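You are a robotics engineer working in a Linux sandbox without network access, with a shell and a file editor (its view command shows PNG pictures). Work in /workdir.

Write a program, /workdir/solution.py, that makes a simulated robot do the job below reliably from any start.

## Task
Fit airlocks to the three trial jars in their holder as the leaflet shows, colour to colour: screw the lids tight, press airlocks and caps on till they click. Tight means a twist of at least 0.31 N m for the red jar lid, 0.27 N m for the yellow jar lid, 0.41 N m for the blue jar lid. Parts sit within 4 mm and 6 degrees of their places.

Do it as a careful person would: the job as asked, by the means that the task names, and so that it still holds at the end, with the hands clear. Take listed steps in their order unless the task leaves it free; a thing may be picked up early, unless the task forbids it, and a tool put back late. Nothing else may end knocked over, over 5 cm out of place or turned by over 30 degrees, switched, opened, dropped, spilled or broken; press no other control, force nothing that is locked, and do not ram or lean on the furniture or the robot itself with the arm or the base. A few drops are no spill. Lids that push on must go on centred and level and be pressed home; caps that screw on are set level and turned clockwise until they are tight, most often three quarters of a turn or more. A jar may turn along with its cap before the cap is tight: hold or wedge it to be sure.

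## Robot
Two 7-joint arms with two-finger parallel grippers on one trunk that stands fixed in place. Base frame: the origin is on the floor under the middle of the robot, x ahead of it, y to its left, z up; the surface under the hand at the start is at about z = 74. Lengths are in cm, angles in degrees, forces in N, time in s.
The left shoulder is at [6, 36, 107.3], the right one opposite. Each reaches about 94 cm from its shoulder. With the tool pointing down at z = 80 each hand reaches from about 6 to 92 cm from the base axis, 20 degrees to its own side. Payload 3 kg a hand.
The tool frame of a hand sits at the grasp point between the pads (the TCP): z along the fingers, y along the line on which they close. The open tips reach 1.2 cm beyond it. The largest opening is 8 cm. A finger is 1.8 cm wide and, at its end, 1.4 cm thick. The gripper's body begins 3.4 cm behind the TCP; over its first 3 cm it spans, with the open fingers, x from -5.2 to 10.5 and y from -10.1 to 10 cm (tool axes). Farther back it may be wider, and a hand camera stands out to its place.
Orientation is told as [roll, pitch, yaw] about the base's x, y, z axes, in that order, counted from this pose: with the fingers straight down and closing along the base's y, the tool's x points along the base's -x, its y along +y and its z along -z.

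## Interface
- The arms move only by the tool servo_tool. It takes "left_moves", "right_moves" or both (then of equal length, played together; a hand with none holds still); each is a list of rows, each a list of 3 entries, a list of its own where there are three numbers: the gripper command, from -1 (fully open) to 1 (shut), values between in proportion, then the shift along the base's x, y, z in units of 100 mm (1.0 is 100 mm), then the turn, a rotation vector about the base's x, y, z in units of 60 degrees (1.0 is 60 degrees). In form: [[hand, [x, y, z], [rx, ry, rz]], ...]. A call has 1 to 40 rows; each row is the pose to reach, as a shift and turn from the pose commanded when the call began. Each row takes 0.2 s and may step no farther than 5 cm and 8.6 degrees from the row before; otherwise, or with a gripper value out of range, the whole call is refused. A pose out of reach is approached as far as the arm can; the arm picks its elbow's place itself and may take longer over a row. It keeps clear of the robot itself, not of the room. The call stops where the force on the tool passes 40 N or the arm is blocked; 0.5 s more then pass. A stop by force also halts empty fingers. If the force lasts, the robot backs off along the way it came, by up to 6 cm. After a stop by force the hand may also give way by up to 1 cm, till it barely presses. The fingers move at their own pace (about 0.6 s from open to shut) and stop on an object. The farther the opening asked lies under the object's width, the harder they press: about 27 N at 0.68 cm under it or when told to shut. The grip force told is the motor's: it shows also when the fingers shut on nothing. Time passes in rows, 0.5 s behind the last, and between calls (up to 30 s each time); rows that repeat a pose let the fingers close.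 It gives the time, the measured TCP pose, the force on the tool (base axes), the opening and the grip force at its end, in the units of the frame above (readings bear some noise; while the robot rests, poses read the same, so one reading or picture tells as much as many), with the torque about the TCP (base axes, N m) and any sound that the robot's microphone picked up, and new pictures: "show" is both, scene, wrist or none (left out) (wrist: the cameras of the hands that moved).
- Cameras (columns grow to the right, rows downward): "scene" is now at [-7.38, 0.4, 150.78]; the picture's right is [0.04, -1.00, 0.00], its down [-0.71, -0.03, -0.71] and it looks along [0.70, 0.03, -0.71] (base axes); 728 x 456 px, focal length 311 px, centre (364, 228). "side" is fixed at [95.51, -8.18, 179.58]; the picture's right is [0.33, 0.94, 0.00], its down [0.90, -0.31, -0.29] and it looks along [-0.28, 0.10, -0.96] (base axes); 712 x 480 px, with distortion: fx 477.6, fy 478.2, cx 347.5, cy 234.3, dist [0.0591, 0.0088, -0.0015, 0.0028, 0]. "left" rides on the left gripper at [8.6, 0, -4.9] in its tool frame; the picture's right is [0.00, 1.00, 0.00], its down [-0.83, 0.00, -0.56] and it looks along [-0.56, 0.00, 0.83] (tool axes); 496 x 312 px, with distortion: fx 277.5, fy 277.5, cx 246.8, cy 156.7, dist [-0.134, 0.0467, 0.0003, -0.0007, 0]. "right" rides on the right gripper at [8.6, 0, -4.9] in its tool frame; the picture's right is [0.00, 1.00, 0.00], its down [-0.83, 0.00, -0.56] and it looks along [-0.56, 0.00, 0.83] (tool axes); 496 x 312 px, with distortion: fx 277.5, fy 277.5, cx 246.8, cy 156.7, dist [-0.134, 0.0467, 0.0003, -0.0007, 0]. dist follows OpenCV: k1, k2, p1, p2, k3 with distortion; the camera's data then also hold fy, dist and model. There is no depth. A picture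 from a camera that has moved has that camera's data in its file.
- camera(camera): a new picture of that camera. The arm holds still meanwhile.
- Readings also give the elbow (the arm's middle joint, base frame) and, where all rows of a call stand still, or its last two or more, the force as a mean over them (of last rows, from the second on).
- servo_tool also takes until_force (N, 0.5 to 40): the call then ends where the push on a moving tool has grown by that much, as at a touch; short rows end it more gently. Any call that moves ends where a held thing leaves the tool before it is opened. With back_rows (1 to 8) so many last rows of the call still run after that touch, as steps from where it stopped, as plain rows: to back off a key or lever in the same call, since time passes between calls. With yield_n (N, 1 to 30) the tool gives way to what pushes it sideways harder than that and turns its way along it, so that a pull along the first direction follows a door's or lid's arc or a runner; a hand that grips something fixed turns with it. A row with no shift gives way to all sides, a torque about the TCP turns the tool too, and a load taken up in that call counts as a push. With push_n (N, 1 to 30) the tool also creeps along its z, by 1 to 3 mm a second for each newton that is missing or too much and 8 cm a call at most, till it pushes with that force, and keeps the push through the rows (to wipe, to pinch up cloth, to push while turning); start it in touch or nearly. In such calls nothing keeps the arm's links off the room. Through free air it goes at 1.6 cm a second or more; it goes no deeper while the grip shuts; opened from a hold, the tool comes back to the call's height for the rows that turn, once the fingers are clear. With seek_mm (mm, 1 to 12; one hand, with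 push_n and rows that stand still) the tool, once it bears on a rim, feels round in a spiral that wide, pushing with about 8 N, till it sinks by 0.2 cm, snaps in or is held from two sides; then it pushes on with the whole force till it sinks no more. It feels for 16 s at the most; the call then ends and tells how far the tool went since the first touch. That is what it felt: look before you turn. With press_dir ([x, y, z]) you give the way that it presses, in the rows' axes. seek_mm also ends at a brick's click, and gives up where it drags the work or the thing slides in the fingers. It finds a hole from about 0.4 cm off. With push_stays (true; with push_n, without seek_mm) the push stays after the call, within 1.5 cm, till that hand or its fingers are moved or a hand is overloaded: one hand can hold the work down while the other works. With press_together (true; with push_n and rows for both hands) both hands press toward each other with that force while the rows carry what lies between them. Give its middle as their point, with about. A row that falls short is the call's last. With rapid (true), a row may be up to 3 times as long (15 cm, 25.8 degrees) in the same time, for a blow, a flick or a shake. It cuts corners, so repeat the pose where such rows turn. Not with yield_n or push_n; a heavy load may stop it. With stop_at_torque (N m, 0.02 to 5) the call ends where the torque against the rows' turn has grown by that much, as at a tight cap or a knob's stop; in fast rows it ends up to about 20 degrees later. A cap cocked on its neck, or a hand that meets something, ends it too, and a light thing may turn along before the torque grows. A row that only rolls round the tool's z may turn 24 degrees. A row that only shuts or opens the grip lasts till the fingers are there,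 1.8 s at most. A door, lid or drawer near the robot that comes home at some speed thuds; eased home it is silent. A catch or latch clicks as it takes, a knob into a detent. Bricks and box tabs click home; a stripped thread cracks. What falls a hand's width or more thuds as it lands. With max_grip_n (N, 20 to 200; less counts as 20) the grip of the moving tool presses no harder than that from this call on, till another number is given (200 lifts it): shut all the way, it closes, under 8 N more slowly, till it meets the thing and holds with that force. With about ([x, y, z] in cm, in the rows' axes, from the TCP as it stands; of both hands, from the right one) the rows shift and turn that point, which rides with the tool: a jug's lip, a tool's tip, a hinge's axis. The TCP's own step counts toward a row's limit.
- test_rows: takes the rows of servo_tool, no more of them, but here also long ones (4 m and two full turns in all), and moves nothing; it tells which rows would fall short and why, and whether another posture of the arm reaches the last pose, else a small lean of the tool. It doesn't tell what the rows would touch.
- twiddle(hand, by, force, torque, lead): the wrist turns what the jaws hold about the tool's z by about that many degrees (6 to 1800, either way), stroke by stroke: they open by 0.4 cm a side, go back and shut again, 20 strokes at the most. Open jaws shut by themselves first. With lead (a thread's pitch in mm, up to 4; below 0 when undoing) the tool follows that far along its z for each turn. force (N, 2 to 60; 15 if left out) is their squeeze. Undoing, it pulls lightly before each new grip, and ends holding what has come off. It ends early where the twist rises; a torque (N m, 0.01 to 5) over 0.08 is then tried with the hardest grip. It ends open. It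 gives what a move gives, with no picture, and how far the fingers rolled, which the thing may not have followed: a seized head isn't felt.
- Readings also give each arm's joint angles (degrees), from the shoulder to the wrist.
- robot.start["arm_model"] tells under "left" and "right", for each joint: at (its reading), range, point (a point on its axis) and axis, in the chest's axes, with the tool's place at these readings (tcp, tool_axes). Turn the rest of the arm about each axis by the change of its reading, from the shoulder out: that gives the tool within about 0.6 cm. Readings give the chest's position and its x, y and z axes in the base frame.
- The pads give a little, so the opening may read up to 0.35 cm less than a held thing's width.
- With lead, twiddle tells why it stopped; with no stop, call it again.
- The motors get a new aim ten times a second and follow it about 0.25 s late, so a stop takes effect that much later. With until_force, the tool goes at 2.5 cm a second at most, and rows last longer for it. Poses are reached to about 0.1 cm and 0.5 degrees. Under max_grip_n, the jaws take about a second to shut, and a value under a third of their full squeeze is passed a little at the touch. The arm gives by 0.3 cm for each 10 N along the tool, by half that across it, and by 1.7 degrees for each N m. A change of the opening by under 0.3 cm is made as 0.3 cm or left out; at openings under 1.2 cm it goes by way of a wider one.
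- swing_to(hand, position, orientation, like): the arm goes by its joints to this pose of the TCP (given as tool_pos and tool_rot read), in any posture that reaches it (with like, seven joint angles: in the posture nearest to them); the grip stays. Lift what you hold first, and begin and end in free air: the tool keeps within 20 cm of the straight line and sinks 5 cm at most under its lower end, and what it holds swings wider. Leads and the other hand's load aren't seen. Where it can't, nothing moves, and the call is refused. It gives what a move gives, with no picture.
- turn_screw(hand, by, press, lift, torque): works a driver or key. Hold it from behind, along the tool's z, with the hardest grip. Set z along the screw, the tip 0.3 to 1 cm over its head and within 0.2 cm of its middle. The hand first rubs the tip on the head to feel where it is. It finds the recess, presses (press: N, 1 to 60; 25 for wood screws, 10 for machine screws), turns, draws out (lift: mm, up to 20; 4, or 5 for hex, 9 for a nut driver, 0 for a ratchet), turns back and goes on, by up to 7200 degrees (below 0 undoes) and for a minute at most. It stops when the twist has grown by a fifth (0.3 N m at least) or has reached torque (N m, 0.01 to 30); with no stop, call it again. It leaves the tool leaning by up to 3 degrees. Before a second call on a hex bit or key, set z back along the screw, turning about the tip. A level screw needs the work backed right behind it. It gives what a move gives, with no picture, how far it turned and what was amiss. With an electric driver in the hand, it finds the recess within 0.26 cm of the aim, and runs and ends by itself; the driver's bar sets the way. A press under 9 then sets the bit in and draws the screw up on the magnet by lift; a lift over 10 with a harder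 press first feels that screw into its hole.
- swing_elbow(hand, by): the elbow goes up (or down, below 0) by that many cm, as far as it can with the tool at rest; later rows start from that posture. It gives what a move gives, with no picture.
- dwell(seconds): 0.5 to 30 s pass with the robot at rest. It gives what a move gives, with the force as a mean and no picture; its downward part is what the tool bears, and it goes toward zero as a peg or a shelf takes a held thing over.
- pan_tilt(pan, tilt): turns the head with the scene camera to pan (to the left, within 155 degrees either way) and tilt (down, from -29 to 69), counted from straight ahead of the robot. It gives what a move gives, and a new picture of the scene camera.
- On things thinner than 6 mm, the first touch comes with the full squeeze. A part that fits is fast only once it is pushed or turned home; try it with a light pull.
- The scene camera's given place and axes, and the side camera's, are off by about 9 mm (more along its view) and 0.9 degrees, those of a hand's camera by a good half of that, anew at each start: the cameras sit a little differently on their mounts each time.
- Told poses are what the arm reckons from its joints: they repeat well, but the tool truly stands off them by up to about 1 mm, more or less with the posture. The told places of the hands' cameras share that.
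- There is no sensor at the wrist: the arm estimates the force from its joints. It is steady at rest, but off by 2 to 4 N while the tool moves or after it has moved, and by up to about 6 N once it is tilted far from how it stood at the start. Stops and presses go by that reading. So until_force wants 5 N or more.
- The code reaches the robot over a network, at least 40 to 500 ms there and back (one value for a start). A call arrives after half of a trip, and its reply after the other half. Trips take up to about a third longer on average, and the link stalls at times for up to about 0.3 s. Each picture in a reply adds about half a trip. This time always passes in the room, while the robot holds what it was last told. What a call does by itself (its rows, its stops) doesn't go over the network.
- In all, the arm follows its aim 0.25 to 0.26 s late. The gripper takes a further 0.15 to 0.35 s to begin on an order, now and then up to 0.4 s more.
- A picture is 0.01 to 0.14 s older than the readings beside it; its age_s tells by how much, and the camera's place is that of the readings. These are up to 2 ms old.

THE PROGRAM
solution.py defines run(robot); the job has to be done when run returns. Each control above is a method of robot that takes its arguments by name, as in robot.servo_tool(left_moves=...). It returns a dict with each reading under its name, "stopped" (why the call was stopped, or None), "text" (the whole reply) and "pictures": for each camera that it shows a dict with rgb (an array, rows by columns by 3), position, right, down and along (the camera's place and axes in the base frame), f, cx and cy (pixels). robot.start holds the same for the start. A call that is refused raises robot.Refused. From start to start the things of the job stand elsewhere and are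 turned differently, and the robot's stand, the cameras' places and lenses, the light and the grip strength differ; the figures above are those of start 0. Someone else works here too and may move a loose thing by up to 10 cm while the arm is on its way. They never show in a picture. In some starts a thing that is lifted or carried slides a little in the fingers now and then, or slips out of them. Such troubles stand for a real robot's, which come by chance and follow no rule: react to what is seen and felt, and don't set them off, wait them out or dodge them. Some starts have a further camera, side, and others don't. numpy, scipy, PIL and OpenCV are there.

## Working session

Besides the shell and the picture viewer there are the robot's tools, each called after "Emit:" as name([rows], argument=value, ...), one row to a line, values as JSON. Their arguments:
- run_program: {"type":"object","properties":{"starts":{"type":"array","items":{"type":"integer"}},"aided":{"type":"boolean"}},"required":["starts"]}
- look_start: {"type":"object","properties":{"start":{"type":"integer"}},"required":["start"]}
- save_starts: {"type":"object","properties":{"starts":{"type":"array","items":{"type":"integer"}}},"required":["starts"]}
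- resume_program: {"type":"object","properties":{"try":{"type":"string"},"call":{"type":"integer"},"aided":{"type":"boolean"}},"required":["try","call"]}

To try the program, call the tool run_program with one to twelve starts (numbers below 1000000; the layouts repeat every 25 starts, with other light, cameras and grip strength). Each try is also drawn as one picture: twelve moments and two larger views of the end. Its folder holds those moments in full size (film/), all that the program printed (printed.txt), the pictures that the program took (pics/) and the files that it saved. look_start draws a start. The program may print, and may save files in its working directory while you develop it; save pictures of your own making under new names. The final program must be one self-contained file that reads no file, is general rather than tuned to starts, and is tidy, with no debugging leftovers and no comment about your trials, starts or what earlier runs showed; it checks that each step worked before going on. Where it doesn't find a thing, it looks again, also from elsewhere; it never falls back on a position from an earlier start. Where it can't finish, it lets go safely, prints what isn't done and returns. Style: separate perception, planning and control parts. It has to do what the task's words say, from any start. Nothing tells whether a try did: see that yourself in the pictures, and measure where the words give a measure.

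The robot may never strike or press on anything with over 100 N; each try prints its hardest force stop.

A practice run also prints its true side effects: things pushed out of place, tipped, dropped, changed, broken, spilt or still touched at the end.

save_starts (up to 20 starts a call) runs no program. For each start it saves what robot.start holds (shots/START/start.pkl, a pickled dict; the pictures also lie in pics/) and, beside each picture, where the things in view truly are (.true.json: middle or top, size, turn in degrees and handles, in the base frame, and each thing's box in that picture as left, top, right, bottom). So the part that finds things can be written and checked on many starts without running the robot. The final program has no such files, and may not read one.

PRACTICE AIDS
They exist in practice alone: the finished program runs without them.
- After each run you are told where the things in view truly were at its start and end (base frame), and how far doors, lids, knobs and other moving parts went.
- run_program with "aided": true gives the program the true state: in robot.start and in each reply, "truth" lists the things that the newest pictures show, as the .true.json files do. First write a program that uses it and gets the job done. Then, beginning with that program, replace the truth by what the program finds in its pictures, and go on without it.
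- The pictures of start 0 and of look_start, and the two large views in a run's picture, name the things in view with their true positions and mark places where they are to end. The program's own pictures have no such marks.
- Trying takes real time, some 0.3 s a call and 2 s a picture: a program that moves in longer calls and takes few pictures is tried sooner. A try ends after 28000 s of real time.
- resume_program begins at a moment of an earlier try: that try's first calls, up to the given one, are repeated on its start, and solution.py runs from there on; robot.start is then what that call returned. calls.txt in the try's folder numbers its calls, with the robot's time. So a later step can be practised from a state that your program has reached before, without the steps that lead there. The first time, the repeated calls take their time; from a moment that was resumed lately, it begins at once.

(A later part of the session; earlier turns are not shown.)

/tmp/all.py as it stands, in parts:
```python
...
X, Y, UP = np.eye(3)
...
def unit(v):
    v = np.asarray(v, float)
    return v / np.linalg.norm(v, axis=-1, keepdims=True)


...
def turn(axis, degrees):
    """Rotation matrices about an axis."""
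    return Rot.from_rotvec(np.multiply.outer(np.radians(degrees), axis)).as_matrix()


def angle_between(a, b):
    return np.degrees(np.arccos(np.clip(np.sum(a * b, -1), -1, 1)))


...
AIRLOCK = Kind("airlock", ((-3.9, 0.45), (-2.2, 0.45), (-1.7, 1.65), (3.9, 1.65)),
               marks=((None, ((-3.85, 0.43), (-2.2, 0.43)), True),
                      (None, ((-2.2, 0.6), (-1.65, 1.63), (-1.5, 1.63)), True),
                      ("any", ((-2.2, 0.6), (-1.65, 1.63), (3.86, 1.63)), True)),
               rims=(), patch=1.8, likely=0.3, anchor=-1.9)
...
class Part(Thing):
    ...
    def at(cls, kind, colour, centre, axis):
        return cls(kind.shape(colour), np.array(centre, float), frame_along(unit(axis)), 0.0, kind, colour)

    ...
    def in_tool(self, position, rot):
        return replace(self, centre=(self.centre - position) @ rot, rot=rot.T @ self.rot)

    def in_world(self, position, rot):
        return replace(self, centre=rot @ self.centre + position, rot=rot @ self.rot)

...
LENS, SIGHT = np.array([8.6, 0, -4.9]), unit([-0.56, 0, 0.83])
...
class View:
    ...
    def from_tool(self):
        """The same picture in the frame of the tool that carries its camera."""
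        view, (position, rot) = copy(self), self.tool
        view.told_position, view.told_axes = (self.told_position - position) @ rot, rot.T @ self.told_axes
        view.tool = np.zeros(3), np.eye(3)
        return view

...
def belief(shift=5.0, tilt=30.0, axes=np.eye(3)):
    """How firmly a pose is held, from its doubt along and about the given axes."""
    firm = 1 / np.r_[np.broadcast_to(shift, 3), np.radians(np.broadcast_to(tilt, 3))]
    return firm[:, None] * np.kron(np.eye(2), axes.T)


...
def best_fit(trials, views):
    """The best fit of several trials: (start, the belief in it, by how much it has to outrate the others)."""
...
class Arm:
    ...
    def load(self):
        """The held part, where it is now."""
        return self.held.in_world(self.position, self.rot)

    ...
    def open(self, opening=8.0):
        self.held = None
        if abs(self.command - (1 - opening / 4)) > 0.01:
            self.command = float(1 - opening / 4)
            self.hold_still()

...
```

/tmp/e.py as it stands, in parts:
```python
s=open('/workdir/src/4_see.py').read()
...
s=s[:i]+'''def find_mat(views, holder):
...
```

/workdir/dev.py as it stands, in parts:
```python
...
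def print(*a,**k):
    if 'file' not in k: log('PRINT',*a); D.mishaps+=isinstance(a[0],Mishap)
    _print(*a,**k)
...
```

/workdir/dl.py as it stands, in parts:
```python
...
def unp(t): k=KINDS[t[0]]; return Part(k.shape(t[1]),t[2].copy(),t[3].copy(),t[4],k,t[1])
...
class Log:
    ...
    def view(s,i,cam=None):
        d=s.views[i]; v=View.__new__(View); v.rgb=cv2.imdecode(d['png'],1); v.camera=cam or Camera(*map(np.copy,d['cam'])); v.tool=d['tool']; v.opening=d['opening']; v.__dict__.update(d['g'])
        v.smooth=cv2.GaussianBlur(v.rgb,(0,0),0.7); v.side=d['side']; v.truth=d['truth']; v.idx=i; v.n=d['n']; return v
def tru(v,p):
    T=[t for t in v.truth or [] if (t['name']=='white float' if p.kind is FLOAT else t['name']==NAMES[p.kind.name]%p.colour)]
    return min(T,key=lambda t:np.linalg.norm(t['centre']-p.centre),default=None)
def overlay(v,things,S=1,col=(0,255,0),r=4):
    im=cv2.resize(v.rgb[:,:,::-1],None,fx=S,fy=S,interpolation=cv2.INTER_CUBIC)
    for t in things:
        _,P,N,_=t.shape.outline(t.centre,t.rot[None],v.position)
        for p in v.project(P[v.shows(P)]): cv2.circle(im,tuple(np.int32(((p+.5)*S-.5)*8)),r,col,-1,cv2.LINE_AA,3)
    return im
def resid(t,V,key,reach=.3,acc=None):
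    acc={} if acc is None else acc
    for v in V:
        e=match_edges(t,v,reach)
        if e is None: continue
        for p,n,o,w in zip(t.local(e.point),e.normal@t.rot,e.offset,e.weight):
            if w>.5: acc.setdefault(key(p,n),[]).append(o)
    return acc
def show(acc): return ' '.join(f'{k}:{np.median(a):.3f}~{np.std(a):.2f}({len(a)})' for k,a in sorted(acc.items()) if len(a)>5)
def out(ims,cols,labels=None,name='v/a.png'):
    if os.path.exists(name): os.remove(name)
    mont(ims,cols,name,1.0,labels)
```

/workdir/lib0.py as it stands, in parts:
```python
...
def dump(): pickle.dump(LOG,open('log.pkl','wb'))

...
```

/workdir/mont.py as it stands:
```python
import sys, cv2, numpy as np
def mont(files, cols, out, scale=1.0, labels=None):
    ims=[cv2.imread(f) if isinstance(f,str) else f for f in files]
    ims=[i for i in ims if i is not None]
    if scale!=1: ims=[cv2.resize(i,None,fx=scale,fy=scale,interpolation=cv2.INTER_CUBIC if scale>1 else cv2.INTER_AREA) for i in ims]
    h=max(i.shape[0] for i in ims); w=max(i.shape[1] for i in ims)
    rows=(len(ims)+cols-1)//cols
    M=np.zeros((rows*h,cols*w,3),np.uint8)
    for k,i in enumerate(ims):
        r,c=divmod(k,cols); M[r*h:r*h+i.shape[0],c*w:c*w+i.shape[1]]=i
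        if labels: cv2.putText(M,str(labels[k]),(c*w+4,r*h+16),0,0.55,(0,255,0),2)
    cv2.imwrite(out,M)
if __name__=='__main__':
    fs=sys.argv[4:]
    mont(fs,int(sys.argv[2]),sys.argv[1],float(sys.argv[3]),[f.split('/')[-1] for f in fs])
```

```bash
cd /workdir && cat src/3_fit.py; cat dl.py; cat dev.py | head -150
```

```text
# ======================================================================== perception: fitting shapes

@dataclass
class Match:
    """A thing's outline in one view, and where the picture's edges lie from it."""
    point: np.ndarray
    normal: np.ndarray
    offset: np.ndarray
    weight: np.ndarray
    pixel: np.ndarray  # cm to a pixel


def match_edges(thing, view, reach):
    _, point, normal, tone = thing.shape.outline(thing.centre, thing.rot[None], view.position)
    shown = view.shows(point)
    if shown.sum() < 6:
        return None
    point, normal, tone = point[shown], normal[shown], tone[shown]
    pixel = view.depth(point) / view.focal[0]
    span = int(np.clip(2 * reach / pixel.mean(), 4, 120))
    steps = np.arange(-span - 4, span + 5) / 2
    start = view.project(point)
    at = start[:, None] + (view.project(point + normal * pixel[:, None]) - start)[:, None] * steps[:, None]
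    rgb, inside = view.sample(view.smooth, at), np.zeros(at.shape[:2])
    inside[tone == "any"] = -0.1 * steps
    for name in set(tone) - {"any"}:
        inside[tone == name] = view.sample(view.tones[name], at[tone == name])
    change = np.linalg.norm(rgb[:, 5:-3] - rgb[:, 3:-5], axis=2)
    gate = np.clip(inside[:, :-8] - inside[:, 8:], 0, 1) * view.sample(view.clear, at[:, 4:-4])
    rows, steps = np.arange(len(point)), steps[4:-4]
    best = np.argmax((change * np.sqrt(gate) * np.exp(-2 * (steps / span) ** 2))[:, 1:-1], 1) + 1
    for _ in range(2):
        best = np.clip(best + np.argmax([change[rows, best + k] for k in (-1, 0, 1)], 0) - 1, 1, len(steps) - 2)
    before, peak, after = (change[rows, best + k] for k in (-1, 0, 1))
    shift = np.clip(0.25 * (after - before) / np.maximum(2 * peak - before - after, 1e-6), -0.5, 0.5)
    weight = ramp(gate[rows, best], 0.04, 0.25) * ramp(peak, 0.008, 0.03)
    return Match(point, normal, (steps[best] + shift) * pixel, weight, pixel)


def belief(shift=5.0, tilt=30.0, axes=np.eye(3)):
    """How firmly a pose is held, from its doubt along and about the given axes."""
    firm = 1 / np.r_[np.broadcast_to(shift, 3), np.radians(np.broadcast_to(tilt, 3))]
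    return firm[:, None] * np.kron(np.eye(2), axes.T)


def fit(items, reaches, cameras=()):
    """Moves things, and cameras on their mounts, till the outlines lie on the pictures' edges.

    Each item is (thing, the views of it, the belief in its present pose).
    """
    things = [thing for thing, _, _ in items]
    starts = [(thing.centre, thing.rot) for thing in things]
    size = 6 * (len(things) + len(cameras))
    slot = {id(item): slice(6 * k, 6 * k + 6) for k, item in enumerate([*things, *cameras])}
    for reach in reaches:
        held, drift = np.zeros((size, size)), np.zeros(size)
        for (thing, _, firm), (centre, rot) in zip(items, starts):
            at = slot[id(thing)]
            held[at, at] = firm
            drift[at] = np.r_[thing.centre - centre, Rot.from_matrix(thing.rot @ rot.T).as_rotvec()]
        for camera in cameras:
            at = slot[id(camera)]
            held[at, at], drift[at] = belief(0.5, 0.5), camera.offset
        rows, offsets, weights, scales = [], [], [], []
        for thing, view in ((thing, view) for thing, views, _ in items for view in views):
            edges = match_edges(thing, view, reach)
            if edges is None:
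                continue
            row = np.zeros((len(edges.point), size))
            row[:, slot[id(thing)]] = np.c_[edges.normal, np.cross(edges.point - thing.centre, edges.normal)]
            if id(view.camera) in slot:
                lever = np.cross(edges.point - view.position, edges.normal)
                row[:, slot[id(view.camera)]] = -np.c_[edges.normal @ view.axes, lever @ view.axes]
            doubt = 0.03 + 0.6 * edges.pixel
            rows.append(row)
            offsets.append(edges.offset)
            weights.append(edges.weight * min(1, 30 / len(row)) / doubt ** 2)
            scales.append(np.maximum(doubt, reach / 4))
        if not rows:
            return
        rows, offsets, weights, scales = map(np.concatenate, (rows, offsets, weights, scales))
        step = np.zeros(size)
        for loose in (4, 2, 1, 1):
            robust = weights / (1 + ((offsets - rows @ step) / (loose * scales)) ** 2) ** 2
            step = np.linalg.solve((rows.T * robust) @ rows + held.T @ held,
                                   rows.T @ (robust * offsets) - held.T @ held @ drift)
        for thing in things:
            move = step[slot[id(thing)]]
            thing.centre, thing.rot = thing.centre + move[:3], Rot.from_rotvec(move[3:]).as_matrix() @ thing.rot
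        for camera in cameras:
            camera.offset = camera.offset + step[slot[id(camera)]]


def rate(thing, views):
    """The share of a thing's outline that lies on edges, in the views that show it best."""
    shares, counts = [], []
    for view in views:
        edges = match_edges(thing, view, 0.25)
        if edges is not None:
            near = np.exp(-0.5 * (edges.offset / (0.07 + 0.6 * edges.pixel)) ** 2)
            shares.append(np.mean(edges.weight * near))
            counts.append(len(near))
    if not shares:
        return 0.0
    weight = np.array(counts) * (0.2 + np.array(shares))
    return float(np.average(shares, weights=weight) * weight.sum() / (weight.sum() + 3))


def best_fit(trials, views):
    """The best fit of several trials: (start, the belief in it, by how much it has to outrate the others)."""
    fits = []
    for start, firm, handicap in trials:
        part = replace(start)
        fit([(part, views, firm)], (0.8, 0.5, 0.35, 0.25))
        part.rating = rate(part, views)
        fits.append((part.rating - handicap, part))
    return max(fits, key=lambda pair: pair[0])[1]


def vote(views, tone, points, window=0.0):
    """How much the surroundings of the points have a tone, over the views that show them; and their number."""
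    total, count = np.zeros(len(points)), np.zeros(len(points))
    for view in views:
        pixels = view.project(points)
        shown = view.sample(view.clear, pixels) > 0.5
        if shown.any():
            size = int(window * view.focal[0] / np.median(view.depth(points[shown]))) | 1
            total += shown * view.sample(cv2.blur(view.tones[tone] & view.clear, (size, size)), pixels)
            count += shown
    return total / (count + 0.3), count


def peaks(points, values, least, apart, count):
    """The points with the highest values, no two of them close together."""
    found, values = [], values.copy()
    while len(found) < count and len(values) and values.max() > least:
        found.append(points[values.argmax()])
        values[np.linalg.norm(points - found[-1], axis=1) < apart] = -np.inf
    return found


def contrast(shape, rots, centres, views, gap):
    """For each centre and rotation, how much more of its tone lies just inside the outline than outside."""
    middle = centres.mean(0)
    total, count = np.zeros((len(centres), len(rots))), np.full(len(rots), 8.0)
    for view in views:
        which, point, normal, tone = shape.outline(middle, rots, view.position)
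        shown = view.shows(point)
        shifts = np.float32(view.project(centres) - view.project(middle))[:, None]
        count += np.bincount(which[shown], minlength=len(rots))
        for name in set(tone[shown]):
            use = shown & (tone == name)
            image = view.smooth if name == "any" else view.tones[name]
            inside, outside = (view.sample(image, shifts + np.float32(view.project(point[use] + side * normal[use])))
                               for side in (-gap, gap))
            gain = 0.5 * ramp(np.abs(inside - outside).sum(-1), 0.03, 0.2) if name == "any" else inside - outside
            present, first = np.unique(which[use], return_index=True)
            total[:, present] += np.add.reduceat(gain, first, axis=1)
    return total / count


import glob,pickle,sys,os
src=''.join(open(f).read() for f in sorted(glob.glob('/workdir/src/*.py')))
open('/tmp/all.py','w').write(src); exec(compile(src,'/tmp/all.py','exec'))
np.set_printoptions(suppress=True,linewidth=200,precision=2)
from mont import mont
KINDS={k.name:k for k in SEATS}
NAMES={'jar':'%s trial jar','lid':'%s jar lid','airlock':'%s airlock','cap':'%s airlock cap'}
def unp(t): k=KINDS[t[0]]; return Part(k.shape(t[1]),t[2].copy(),t[3].copy(),t[4],k,t[1])
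def bench_of(S):
    hs=holder_shape(); shapes=[hs[hs.point[:,2]>HOLDER_SIZE[2]/2-.01],None,None,None]
    return Bench(*[Thing(s,*f) for s,f in zip(shapes,S['fix'])],[unp(t) for t in S['loose']],[],{c:[unp(t) for t in s] for c,s in S['stacks'].items()})
class Log:
    def __init__(s,run): s.__dict__.update(pickle.load(open(f'/workdir/runs/{run}/log.pkl','rb')))
    def view(s,i,cam=None):
        d=s.views[i]; v=View.__new__(View); v.rgb=cv2.imdecode(d['png'],1); v.camera=cam or Camera(*map(np.copy,d['cam'])); v.tool=d['tool']; v.opening=d['opening']; v.__dict__.update(d['g'])
        v.smooth=cv2.GaussianBlur(v.rgb,(0,0),0.7); v.side=d['side']; v.truth=d['truth']; v.idx=i; v.n=d['n']; return v
def tru(v,p):
    T=[t for t in v.truth or [] if (t['name']=='white float' if p.kind is FLOAT else t['name']==NAMES[p.kind.name]%p.colour)]
    return min(T,key=lambda t:np.linalg.norm(t['centre']-p.centre),default=None)
def overlay(v,things,S=1,col=(0,255,0),r=4):
    im=cv2.resize(v.rgb[:,:,::-1],None,fx=S,fy=S,interpolation=cv2.INTER_CUBIC)
    for t in things:
        _,P,N,_=t.shape.outline(t.centre,t.rot[None],v.position)
        for p in v.project(P[v.shows(P)]): cv2.circle(im,tuple(np.int32(((p+.5)*S-.5)*8)),r,col,-1,cv2.LINE_AA,3)
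    return im
def resid(t,V,key,reach=.3,acc=None):
    acc={} if acc is None else acc
    for v in V:
        e=match_edges(t,v,reach)
        if e is None: continue
        for p,n,o,w in zip(t.local(e.point),e.normal@t.rot,e.offset,e.weight):
            if w>.5: acc.setdefault(key(p,n),[]).append(o)
    return acc
def show(acc): return ' '.join(f'{k}:{np.median(a):.3f}~{np.std(a):.2f}({len(a)})' for k,a in sorted(acc.items()) if len(a)>5)
def out(ims,cols,labels=None,name='v/a.png'):
    if os.path.exists(name): os.remove(name)
    mont(ims,cols,name,1.0,labels)


# ---------------------------------------------------------------- DEV ONLY
import pickle, time, traceback, sys
np.set_printoptions(suppress=True, linewidth=220, precision=2)
class D:
    f=None; truth={}; floats=[]; recs=[]; n=0; t=0; t0=time.time(); c0=time.process_time(); job=None; views=[]; depth=0; mishaps=0
WALL,MISHAPS=62,6
class Enough(BaseException): pass
def log(*a):
    if D.f is None: D.f=open('dev.txt','w')
    print(f'[{D.n} {D.t:.0f}s w{time.time()-D.t0:.0f}]',*a,file=D.f,flush=True)
_print=print
def print(*a,**k):
    if 'file' not in k: log('PRINT',*a); D.mishaps+=isinstance(a[0],Mishap)
    _print(*a,**k)
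NAMES={'jar':'%s trial jar','lid':'%s jar lid','airlock':'%s airlock','cap':'%s airlock cap'}
def note_truth(o):
    T=o.get('truth')
    if not T: return
    fl=[t for t in T if 'float' in t['name']]
    D.floats=fl+[t for t in D.floats if all(np.linalg.norm(np.subtract(t['centre'],u['centre']))>1.5 for u in fl)][:max(0,6-len(fl))]
    for t in T: t['n']=D.n; D.truth[t['name']]=t
def tru(p):
    if p.kind is FLOAT: return min(D.floats,key=lambda t:np.linalg.norm(t['centre']-p.centre)+.001*(D.n-t['n']),default=None)
    return D.truth.get(NAMES[p.kind.name]%p.colour)
def desc(p):
    t=tru(p); s=f'{p} r{p.rating:.2f} at {p.centre} t{angle_between(p.axis,UP):.1f}'
    return s+(f' ERR{p.centre-t["centre"]} t{t["tilt"]}'+('' if t['n']==D.n else f' (old {t["n"]})') if t else '')
_call=Link.call
def call(self,control,**a):
    if time.time()-D.t0>WALL*60 or D.mishaps>MISHAPS: raise Enough
    try: o=_call(self,control,**a)
    except Mishap as e: log('REFUSED',e,{k:np.round(v) for k,v in a.items() if k in('like','position')},a.get('hand'),self.reading.get(f"{a.get('hand')}_joint angles"),self.reading['left_tool_pos'],self.reading['right_tool_pos']); raise
    D.n+=1; D.t=o.get('time_s',D.t); note_truth(o)
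    if o.get('heard'): log('heard',o['heard'])
    if o.get('stopped') and 'as was asked' not in o['stopped']: log('stopped',control,o['stopped'][:160])
    if control=='swing_to':
        e=np.abs(np.array(o[a['hand']+'_joint angles'])-a['like'])
        if e.max()>12: log('swing posture differs',np.round(a['like']),o[a['hand']+'_joint angles'])
    return o
Link.call=call
def pack(v):
    return dict(png=cv2.imencode('.png',v.rgb)[1],cam=(v.camera.offset.copy(),v.camera.cast.copy()),tool=v.tool,opening=v.opening,
                g={k:getattr(v,k) for k in('told_position','told_axes','focal','middle','dist')})
def pp(p): return (p.kind.name,p.colour,p.centre.copy(),p.rot.copy(),p.rating)
_look=Arm.look
def look(self):
    v=_look(self); v.idx=len(D.views); D.views.append(dict(pack(v),side=self.side,n=D.n,truth=self.link.reading.get('truth'))); return v
Arm.look=look
def wrap(name,after,owner=None):
    g=globals(); f=getattr(owner,name) if owner else g[name]
    def w(*a,**k):
        c=time.process_time(); r=f(*a,**k)
        try: after(r,time.process_time()-c,*a,**k)
        except Exception: log('DEVERR',traceback.format_exc()[-300:])
        return r
    setattr(owner,name,w) if owner else g.__setitem__(name,w)
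def rec(tag,prior,r,v): D.recs.append((tag,pp(prior),pp(r),v.idx))
wrap('see_resting',lambda r,c,p,v:(rec('rest',p,r,v),log(f' rest v{v.idx}',desc(r),'moved',r.centre-p.centre,f'{angle_between(r.axis,p.axis):.0f}')))
wrap('see_held',lambda r,c,p,v:(rec('held',p,r,v),log(f' held v{v.idx}',desc(r.in_world(*v.tool)),'moved',r.centre-p.centre,f'{angle_between(r.axis,p.axis):.1f} w{v.opening}')))
wrap('see_fitted',lambda r,c,p,V:(rec('fitted',p,r,V[0]),log(f' fitted v{V[0].idx}+{len(V)-1}',desc(r),'moved',r.centre-p.centre)) if V else 0)
def _ho(r,c,p,v,end):
    if r is not None:
        P=p.world(circles([(end*FLOAT.half,x) for x in(.2,.45,.7)],16)); g=np.log(v.sample(v.smooth,v.project(P[v.shows(P)])).mean(1)+.02)
        log(f' hollow v{v.idx} end{end} {r:.2f} std {g.std():.2f} d{np.linalg.norm(v.position-p.centre):.0f}')
wrap('hollowness',_ho)
def _bf(r,c,trials,V):
    f=sys._getframe(2); n=f.f_code.co_name
    if n=='follow_base':
        st=f.f_locals['stack']; t=[t for t in(tru(p) for p in st[:3]) if t and t['n']==D.n] if st else [D.truth.get('jar holder')]
        log(f' base v{V[0].idx} {f.f_locals["colour"]}/{len(st)} r{r.rating:.2f}',r.centre[:2],'moved',(r.centre-trials[0][0].centre)[:2],*([f'ERR{(r.centre-t[-1]["centre"])[:2]}'] if t and t[-1] else []))
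    if n=='review_stack': log(' review',desc(r))
wrap('best_fit',_bf)
wrap('find_parts',lambda r,c,B,V,W,area:log(f'find_parts {c:.0f}s v{V[0].idx}..{V[-1].idx} {len(r)}/{len(W)}',*['\n      '+desc(p) for p in r]))
wrap('calibrate',lambda r,c,h,V:log(f'calibrate {len(V)} views r{h.rating:.2f}',h.centre,D.truth.get('jar holder',{}).get('centre')))
wrap('find_fixtures',lambda r,c,V,h:log('fixtures',r and [(round(t.rating,2),h.local(t.centre)) for t in(r.mat,r.rack,r.leaflet)]))
def _plan(r,c,job,kind,colours):
    save_state()
    if r:
        p,s,col=r; log(f'PLAN {c:.1f}s {p} -> {col} {s.side} cost {s.cost:.2f} open {s.opening:.1f} w{s.grasp.width:.1f} off {s.grasp.offset} slant {angle_between(s.grasp.rot[:,2],-UP):.0f} lean {angle_between(s.rot[:,2],-UP):.0f}')
    else: log(f'PLAN {c:.1f}s none')
wrap('plan',_plan,Job)
wrap('plan_way',lambda r,c,*a:log(f' way {c:.1f}s free {r[1]:.1f} n{0 if r[0] is None else len(r[0])-1}') if r[1]<2.5 or c>.7 or len(r[0])>2 else 0)
wrap('feel',lambda r,c,arm,pos,force,*a:log(f'  feel {force} short {r:.2f}',arm.position,'F',arm.read('wrist_force'),arm.held and desc(arm.load)),Arm)
wrap('shut',lambda r,c,arm,w:log(f'  shut {arm.width:.2f}/{w:.2f} F{arm.read("grip_force")}'),Arm)
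wrap('roll',lambda r,c,arm,d,**k:log(f'  roll {d}',arm.position,'q7',arm.read('joint angles')[6],arm.read('moment'),*[(n,t['centre'][2],t['yaw']) for n,t in D.truth.items() if t['n']==D.n and ('jar' in n) and np.linalg.norm((t['centre']-arm.position)[:2])<2]) if k else 0,Arm)
def _mv(r,c,arm,*a,**k):
    if np.linalg.norm(arm.position-a[0])>.4: log('  MOVE off',arm.position-a[0],sys._getframe(2).f_code.co_name,arm.read('wrist_force'))
    if sys._getframe(2).f_code.co_name=='twist_tight':
        R=arm.link.reading; log('  tw',R['left_moment'][2],R['right_moment'][2],R['left_wrist_force'],*[t['yaw'] for n,t in sorted(D.truth.items()) if t['n']==D.n and 'jar' in n and 'holder' not in n and np.linalg.norm((t['centre']-arm.position)[:2])<2])
wrap('move',_mv,Arm)
def state():
    J=D.job; B=J.bench
    return dict(n=D.n,fix=[(t.centre,t.rot) for t in(B.holder,B.mat,B.rack,B.leaflet)],loose=[pp(p) for p in B.loose],stacks={c:[pp(p) for p in s] for c,s in B.stacks.items()},
                tight=[p.colour for p in J.tight],cams={s:(a.camera.offset,a.camera.cast) for s,a in J.cell.arms.items()},reading={k:v for k,v in J.cell.link.reading.items() if k not in('pictures','text','truth')},
                commands={s:a.command for s,a in J.cell.arms.items()})
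D.states=[]
def save_state(): D.states.append(state())
_tighten=tighten
def tighten(cell,colour): save_state(); log('TIGHTEN',colour); _tighten(cell,colour)
KINDS={k.name:k for k in SEATS}
def unp(t): k=KINDS[t[0]]; return Part(k.shape(t[1]),t[2].copy(),t[3].copy(),t[4],k,t[1])
def bench_of(S):
    hs=holder_shape(); shapes=[hs[hs.point[:,2]>HOLDER_SIZE[2]/2-.01],None,None,None]
    return Bench(*[Thing(s,*f) for s,f in zip(shapes,S['fix'])],[unp(t) for t in S['loose']],[],{c:[unp(t) for t in s] for c,s in S['stacks'].items()})
RESUME=None
def run(robot):
    note_truth(robot.start)
    if RESUME:
        S=pickle.loads(RESUME); robot.start.update({**S['reading'],**robot.start}) ; D.n=S['n']
    job=D.job=Job(robot)
    if RESUME:
        job.cell.bench=B=bench_of(S); job.tight={B.stacks[c][1] for c in S['tight']}; job.surveys=1; sv=job.survey
        for s,a in job.cell.arms.items(): a.camera.offset,a.camera.cast=S['cams'][s]; a.command=S['commands'][s]
        job.survey=lambda:setattr(job,'survey',sv)
    try: job.work()
    except Enough: print('DEV CAP',[job.step_of(c) for c in COLOURS])
    except Exception: print(traceback.format_exc()[-1500:])
    finally:
        try:
            with suppress(Enough): job.finish()
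        finally:
            pickle.dump(dict(views=D.views,recs=D.recs,states=D.states),open('log.pkl','wb')); log("END cpu",round(time.process_time()-D.c0),"MB",__import__("resource").getrusage(0).ru_maxrss//1024)
```

```bash
cd /workdir && export OMP_NUM_THREADS=1 OPENBLAS_NUM_THREADS=1 && cat > t31.py <<'E'
from dl import *
L=Log('025_start145')
out([L.view(i).rgb[:,:,::-1] for i in (46,47,48,49,50,51)],3,[str(i) for i in (46,47,48,49,50,51)])
E
python3 t31.py; grep -c "feel 8 short" runs/02[1235]_*/dev.txt | grep -v ":0"; grep -h -B2 -A4 "feel 8 short" runs/02[235]_*/dev.txt | cut -c1-170 | head -80
```

```text
runs/021_start120/dev.txt:1
runs/021_start125/dev.txt:4
runs/023_start126/dev.txt:1
runs/025_start145/dev.txt:1
[453 883s w1606]   feel 22 short 1.38 [65.31  1.25 94.36] F [0.  1.  4.7] blue cap r0.75 at [65.3   1.21 93.63] t0.0 ERR[-0.1  -0.09 -0.07] t18
[458 891s w1618] heard snap
[458 891s w1618]   feel 8 short 2.21 [65.02  1.25 95.21] F [1.5 1.  5.3] None
[460 893s w1622]  fitted v71+0 blue cap r0.88 at [64.78  1.17 93.21] t0.0 ERR[-0.22 -0.13 -0.19] t0 moved [-0.17 -0.1   0.01]
[460 893s w1622]  base v71 blue/5 r0.48 [64.98  1.26] moved [ 0.03 -0.01] ERR[ 0.08 -0.14]
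[460 893s w1622] PLAN 0.3s yellow cap -> yellow right cost 0.06 open 5.5 w3.9 off [0.  0.  0.8] slant 0 lean 0
[465 904s w1634]  rest v72 yellow cap r0.09 at [52.87  3.66 74.6 ] t0.0 ERR[ 3.17 -8.64  0.  ] t0 moved [ 1.25 -0.38  0.  ] 0
--
[299 525s w1013]   feel 7 short 0.67 [60.08  9.58 92.46] F [ 1.9 -2.   0.4] red airlock r0.43 at [60.15 10.11 89.96] t0.2 ERR[0.15 0.51 0.06] t48
[301 531s w1027]   feel 22 short 0.83 [60.05  9.67 91.69] F [ 2.2 -1.4 -0.3] red airlock r0.43 at [60.12 10.2  89.19] t0.2 ERR[ 0.12  0.8  -0.21] t58
[306 541s w1041]   feel 8 short 0.05 [59.99 10.36 92.68] F [-0.5  0.3  1.8] None
[307 542s w1042]   feel 22 short 0.05 [60.   10.36 92.71] F [-0.5  0.3  1.9] None
[308 543s w1044]   feel 30 short 0.06 [59.99 10.27 92.72] F [-0.3  0.8  2.1] None
[309 544s w1045] PRINT the red airlock doesn't click
[319 565s w1073]  fitted v49+3 red lid r0.61 at [59.69 10.58 86.59] t0.1 ERR[-0.01 -0.02 -0.01] t0 moved [-0.27  0.27 -0.01]
```

View /workdir/v/a.png

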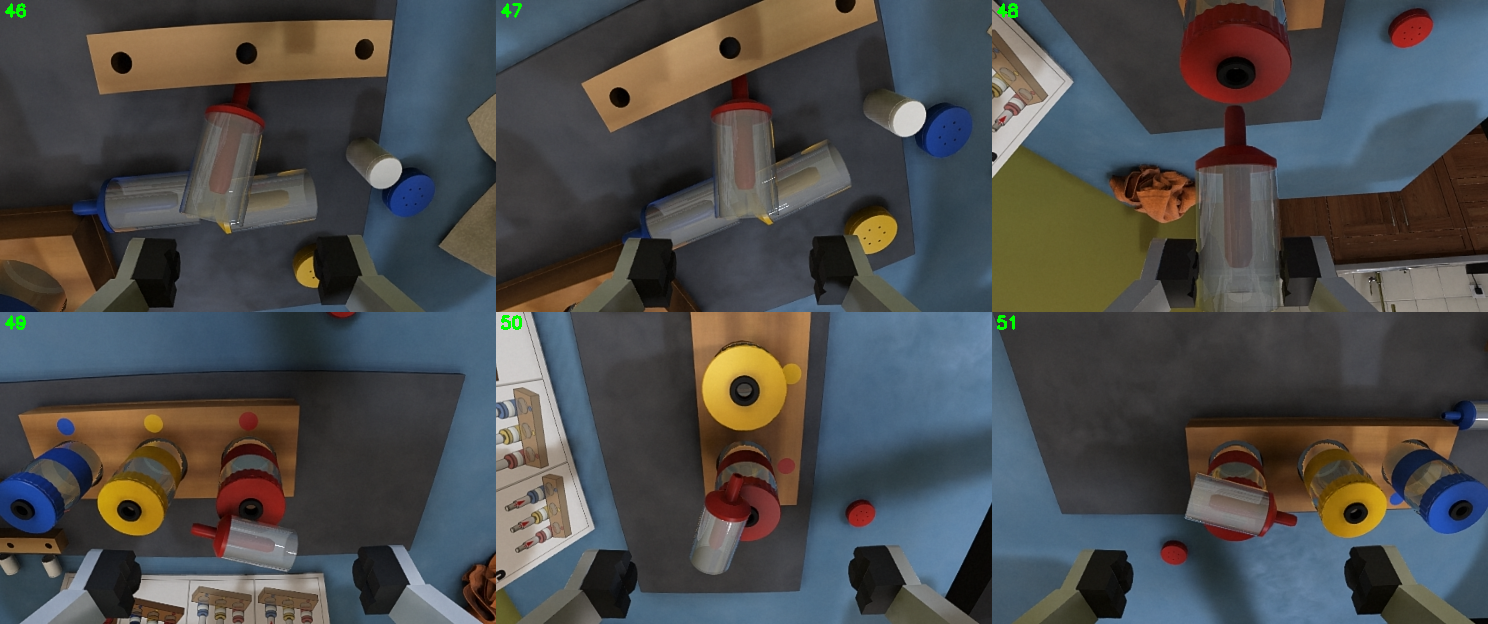

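```bash
cd /workdir && export OMP_NUM_THREADS=1 OPENBLAS_NUM_THREADS=1 && cat > t31.py <<'E'
from dl import *
import re
rows=[]
for run in sorted(os.path.basename(d) for d in glob.glob('runs/02[1235]_*')):
    try: L=Log(run)
    except Exception: continue
    for tag,prior,res,vi in L.recs:
        if tag!='held' or prior[0]!='airlock': continue
        v=L.view(vi); held=unp(prior); V=[v.from_tool()]
        near=best_fit([(held,belief((0.05,0.03,0.05),0.7),0)],V)
        tr=[(replace(held,centre=turn(Y,s)@held.centre,rot=turn(Y,s)@held.rot),belief((0.4,0.04,0.4),(0.7,8,0.7)),0) for s in (0,-14,14,-32,32)]
        b=best_fit(tr,V); t=tru(v,near.in_world(*v.tool))
        if t is None: continue
        w=near.in_world(*v.tool); bw=b.in_world(*v.tool)
        print(run[:3]+run[9:],vi,f'endon {abs(held.axis @ unit(held.centre - LENS)):.2f} near r{near.rating:.2f} t{angle_between(w.axis,UP):.0f} e{np.linalg.norm(w.centre-t["centre"]):.2f} | best r{b.rating:.2f} t{angle_between(bw.axis,UP):.0f} e{np.linalg.norm(bw.centre-t["centre"]):.2f} | true t{t["tilt"]}',flush=True)
E
python3 t31.py > /tmp/t31.txt; wc -l /tmp/t31.txt; python3 - <<'E'
import re
R=[]
for l in open('/tmp/t31.txt'):
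    m=re.search(r'endon ([\d.]+) near r([\d.]+) t(\d+) e([\d.]+) \| best r([\d.]+) t(\d+) e([\d.]+) \| true t([\d.]+)',l)
    e,r,t,er,rb,tb,eb,tt=map(float,m.groups())
    if rb-r>0.08 or abs(t-tt)>3: print(l.strip())
E
```

```text
177 /tmp/t31.txt
021101 52 endon 0.28 near r0.53 t1 e0.15 | best r0.63 t7 e0.10 | true t1
021101 55 endon 0.14 near r0.64 t90 e0.14 | best r0.75 t96 e0.18 | true t90
021106 46 endon 0.10 near r0.54 t0 e0.27 | best r0.68 t6 e0.30 | true t2
021106 55 endon 0.10 near r0.61 t1 e0.23 | best r0.72 t7 e0.15 | true t1
021114 46 endon 0.85 near r0.32 t88 e0.69 | best r0.74 t83 e0.62 | true t83
021114 48 endon 0.12 near r0.65 t0 e0.20 | best r0.77 t3 e0.23 | true t1
021114 63 endon 0.06 near r0.54 t0 e0.24 | best r0.63 t15 e0.17 | true t1
021117 65 endon 0.25 near r0.51 t0 e0.10 | best r0.64 t15 e0.21 | true t0
021117 68 endon 0.18 near r0.49 t89 e0.19 | best r0.63 t87 e0.22 | true t89
021119 52 endon 0.46 near r0.46 t1 e0.27 | best r0.60 t4 e0.17 | true t0
021119 67 endon 0.28 near r0.64 t1 e0.13 | best r0.76 t6 e0.07 | true t1
021120 48 endon 0.22 near r0.48 t0 e0.59 | best r0.71 t17 e0.09 | true t13
021120 70 endon 0.64 near r0.61 t0 e0.20 | best r0.79 t5 e0.11 | true t0
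021128 48 endon 0.64 near r0.47 t1 e0.06 | best r0.56 t4 e0.03 | true t0
021128 53 endon 0.11 near r0.60 t0 e0.09 | best r0.76 t6 e0.06 | true t0
021128 58 endon 0.11 near r0.55 t0 e0.12 | best r0.71 t6 e0.09 | true t0
021133 60 endon 0.03 near r0.15 t90 e2.91 | best r0.28 t96 e3.63 | true t90
021133 66 endon 0.03 near r0.74 t94 e0.11 | best r0.77 t94 e0.18 | true t90
022116 50 endon 0.84 near r0.12 t0 e0.87 | best r0.66 t2 e0.05 | true t4
022118 45 endon 0.11 near r0.69 t0 e0.24 | best r0.72 t1 e0.14 | true t4
022121 24 endon 0.07 near r0.51 t90 e0.21 | best r0.63 t90 e0.28 | true t90
022122 47 endon 0.56 near r0.50 t1 e0.09 | best r0.59 t4 e0.08 | true t1
022150 139 endon 0.18 near r0.35 t90 e0.54 | best r0.41 t90 e0.45 | true t77
022150 156 endon 0.30 near r0.59 t0 e0.29 | best r0.72 t6 e0.21 | true t0
023126 50 endon 0.14 near r0.66 t90 e0.04 | best r0.79 t84 e0.17 | true t90
023126 57 endon 0.11 near r0.59 t0 e0.16 | best r0.69 t7 e0.15 | true t0
023127 53 endon 0.12 near r0.55 t0 e0.06 | best r0.71 t7 e0.05 | true t0
023127 90 endon 0.48 near r0.52 t0 e0.25 | best r0.62 t5 e0.08 | true t0
023127 95 endon 0.29 near r0.65 t0 e0.13 | best r0.76 t6 e0.07 | true t0
023130 54 endon 0.79 near r0.57 t91 e0.16 | best r0.68 t89 e0.43 | true t90
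023132 54 endon 0.92 near r0.46 t90 e0.13 | best r0.70 t102 e0.62 | true t90
023135 47 endon 0.26 near r0.58 t0 e0.28 | best r0.74 t6 e0.23 | true t0
023135 55 endon 0.47 near r0.59 t1 e0.16 | best r0.75 t5 e0.09 | true t0
023149 54 endon 0.28 near r0.58 t0 e0.22 | best r0.71 t6 e0.12 | true t0
023149 59 endon 0.11 near r0.61 t0 e0.17 | best r0.74 t8 e0.14 | true t0
023165 48 endon 0.60 near r0.63 t0 e0.10 | best r0.75 t4 e0.23 | true t1
023165 55 endon 0.19 near r0.48 t90 e0.15 | best r0.61 t88 e0.10 | true t90
023175 55 endon 0.29 near r0.60 t0 e0.17 | best r0.76 t13 e0.07 | true t8
025129 46 endon 0.46 near r0.48 t1 e0.13 | best r0.57 t5 e0.12 | true t1
025131 49 endon 0.40 near r0.54 t90 e0.08 | best r0.69 t93 e0.32 | true t90
025131 54 endon 0.21 near r0.68 t90 e0.14 | best r0.78 t93 e0.20 | true t90
025139 51 endon 0.92 near r0.09 t90 e0.20 | best r0.54 t98 e0.56 | true t90
025142 68 endon 0.23 near r0.60 t1 e0.17 | best r0.71 t7 e0.09 | true t1
025142 78 endon 0.12 near r0.69 t0 e0.06 | best r0.78 t8 e0.03 | true t0
025144 76 endon 0.18 near r0.44 t90 e0.50 | best r0.43 t85 e0.16 | true t82
025145 48 endon 0.23 near r0.43 t1 e0.66 | best r0.65 t19 e0.43 | true t16
025145 98 endon 0.64 near r0.46 t1 e0.14 | best r0.54 t3 e0.19 | true t1
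025153 54 endon 0.24 near r0.63 t0 e0.16 | best r0.77 t5 e0.10 | true t1
025153 59 endon 0.11 near r0.57 t1 e0.10 | best r0.72 t7 e0.13 | true t0
025158 53 endon 0.72 near r0.66 t91 e0.14 | best r0.75 t93 e0.13 | true t90
025158 56 endon 0.26 near r0.63 t1 e0.19 | best r0.73 t5 e0.15 | true t0
```

```bash
cd /workdir && export OMP_NUM_THREADS=1 OPENBLAS_NUM_THREADS=1 && cat > t32.py <<'E'
from dl import *
S=[]
for run in sorted(os.path.basename(d) for d in glob.glob('runs/02[1235]_*')):
    try: L=Log(run)
    except Exception: continue
    for tag,prior,res,vi in L.recs:
        if tag!='held' or prior[0]!='airlock': continue
        v=L.view(vi); held=unp(prior); t=tru(v,held.in_world(*v.tool))
        if t is None: continue
        S.append((run,L.views[vi],prior,res,t))
pickle.dump(S,open('held_airlocks.pkl','wb')); print(len(S))
E
python3 t32.py; cat > t33.py <<'E'
from dl import *
S=pickle.load(open('held_airlocks.pkl','rb'))
class LL(Log):
    def __init__(s): s.views=[x[1] for x in S]
L=LL(); acc={}; ims=[]; lab=[]
for i,(run,_,prior,res,t) in enumerate(S):
    v=L.view(i); held=unp(prior); w=held.in_world(*v.tool)
    e=abs(held.axis @ unit(held.centre - LENS))
    if t['tilt']>1 or angle_between(w.axis,UP)>1.5 or e>.35: continue
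    p=Part.at(AIRLOCK,held.colour,t['centre'],UP).in_tool(*v.tool); V=[v.from_tool()]
    p=best_fit([(p,belief((0.05,0.1,0.05),0.3),0)],V)
    resid(p,V,lambda q,n:(round(q[2]*2)/2,round(float(np.hypot(*q[:2])),1),'s' if abs(n[2])<.5 else 'u' if n[2]>0 else 'd'),.3,acc)
    if len(ims)<4:
        ims.append(overlay(V[0],[p],3,r=6)[150:936,450:1050]); lab.append(run)
print(show(acc).replace(') (',')\n('))
out(ims[:3],3,lab[:3])
E
python3 t33.py
```

```text
177
(-4.0, 0.4, 'd'):0.020~0.06(187)
(-4.0, 0.4, 's'):-0.056~0.03(40)
(-3.5, 0.4, 's'):0.005~0.03(172)
(-3.0, 0.4, 's'):0.009~0.02(339)
(-2.5, 0.4, 's'):0.017~0.06(165)
(-2.0, 0.4, 's'):0.000~0.09(12)
(-2.0, 0.4, 'u'):0.101~0.11(72)
(-2.0, 0.6, 'd'):-0.016~0.09(324)
(-2.0, 0.9, 'd'):0.064~0.04(304)
(-2.0, 1.4, 'd'):0.016~0.05(324)
(-1.5, 1.6, 'd'):-0.018~0.04(403)
(-1.5, 1.6, 's'):0.007~0.05(383)
(-1.5, 1.6, 'u'):0.076~0.12(788)
(-1.0, 1.6, 's'):-0.015~0.10(172)
(-0.5, 1.6, 's'):-0.002~0.09(165)
(0.0, 1.6, 's'):-0.006~0.09(162)
(0.5, 1.6, 's'):-0.006~0.09(313)
```

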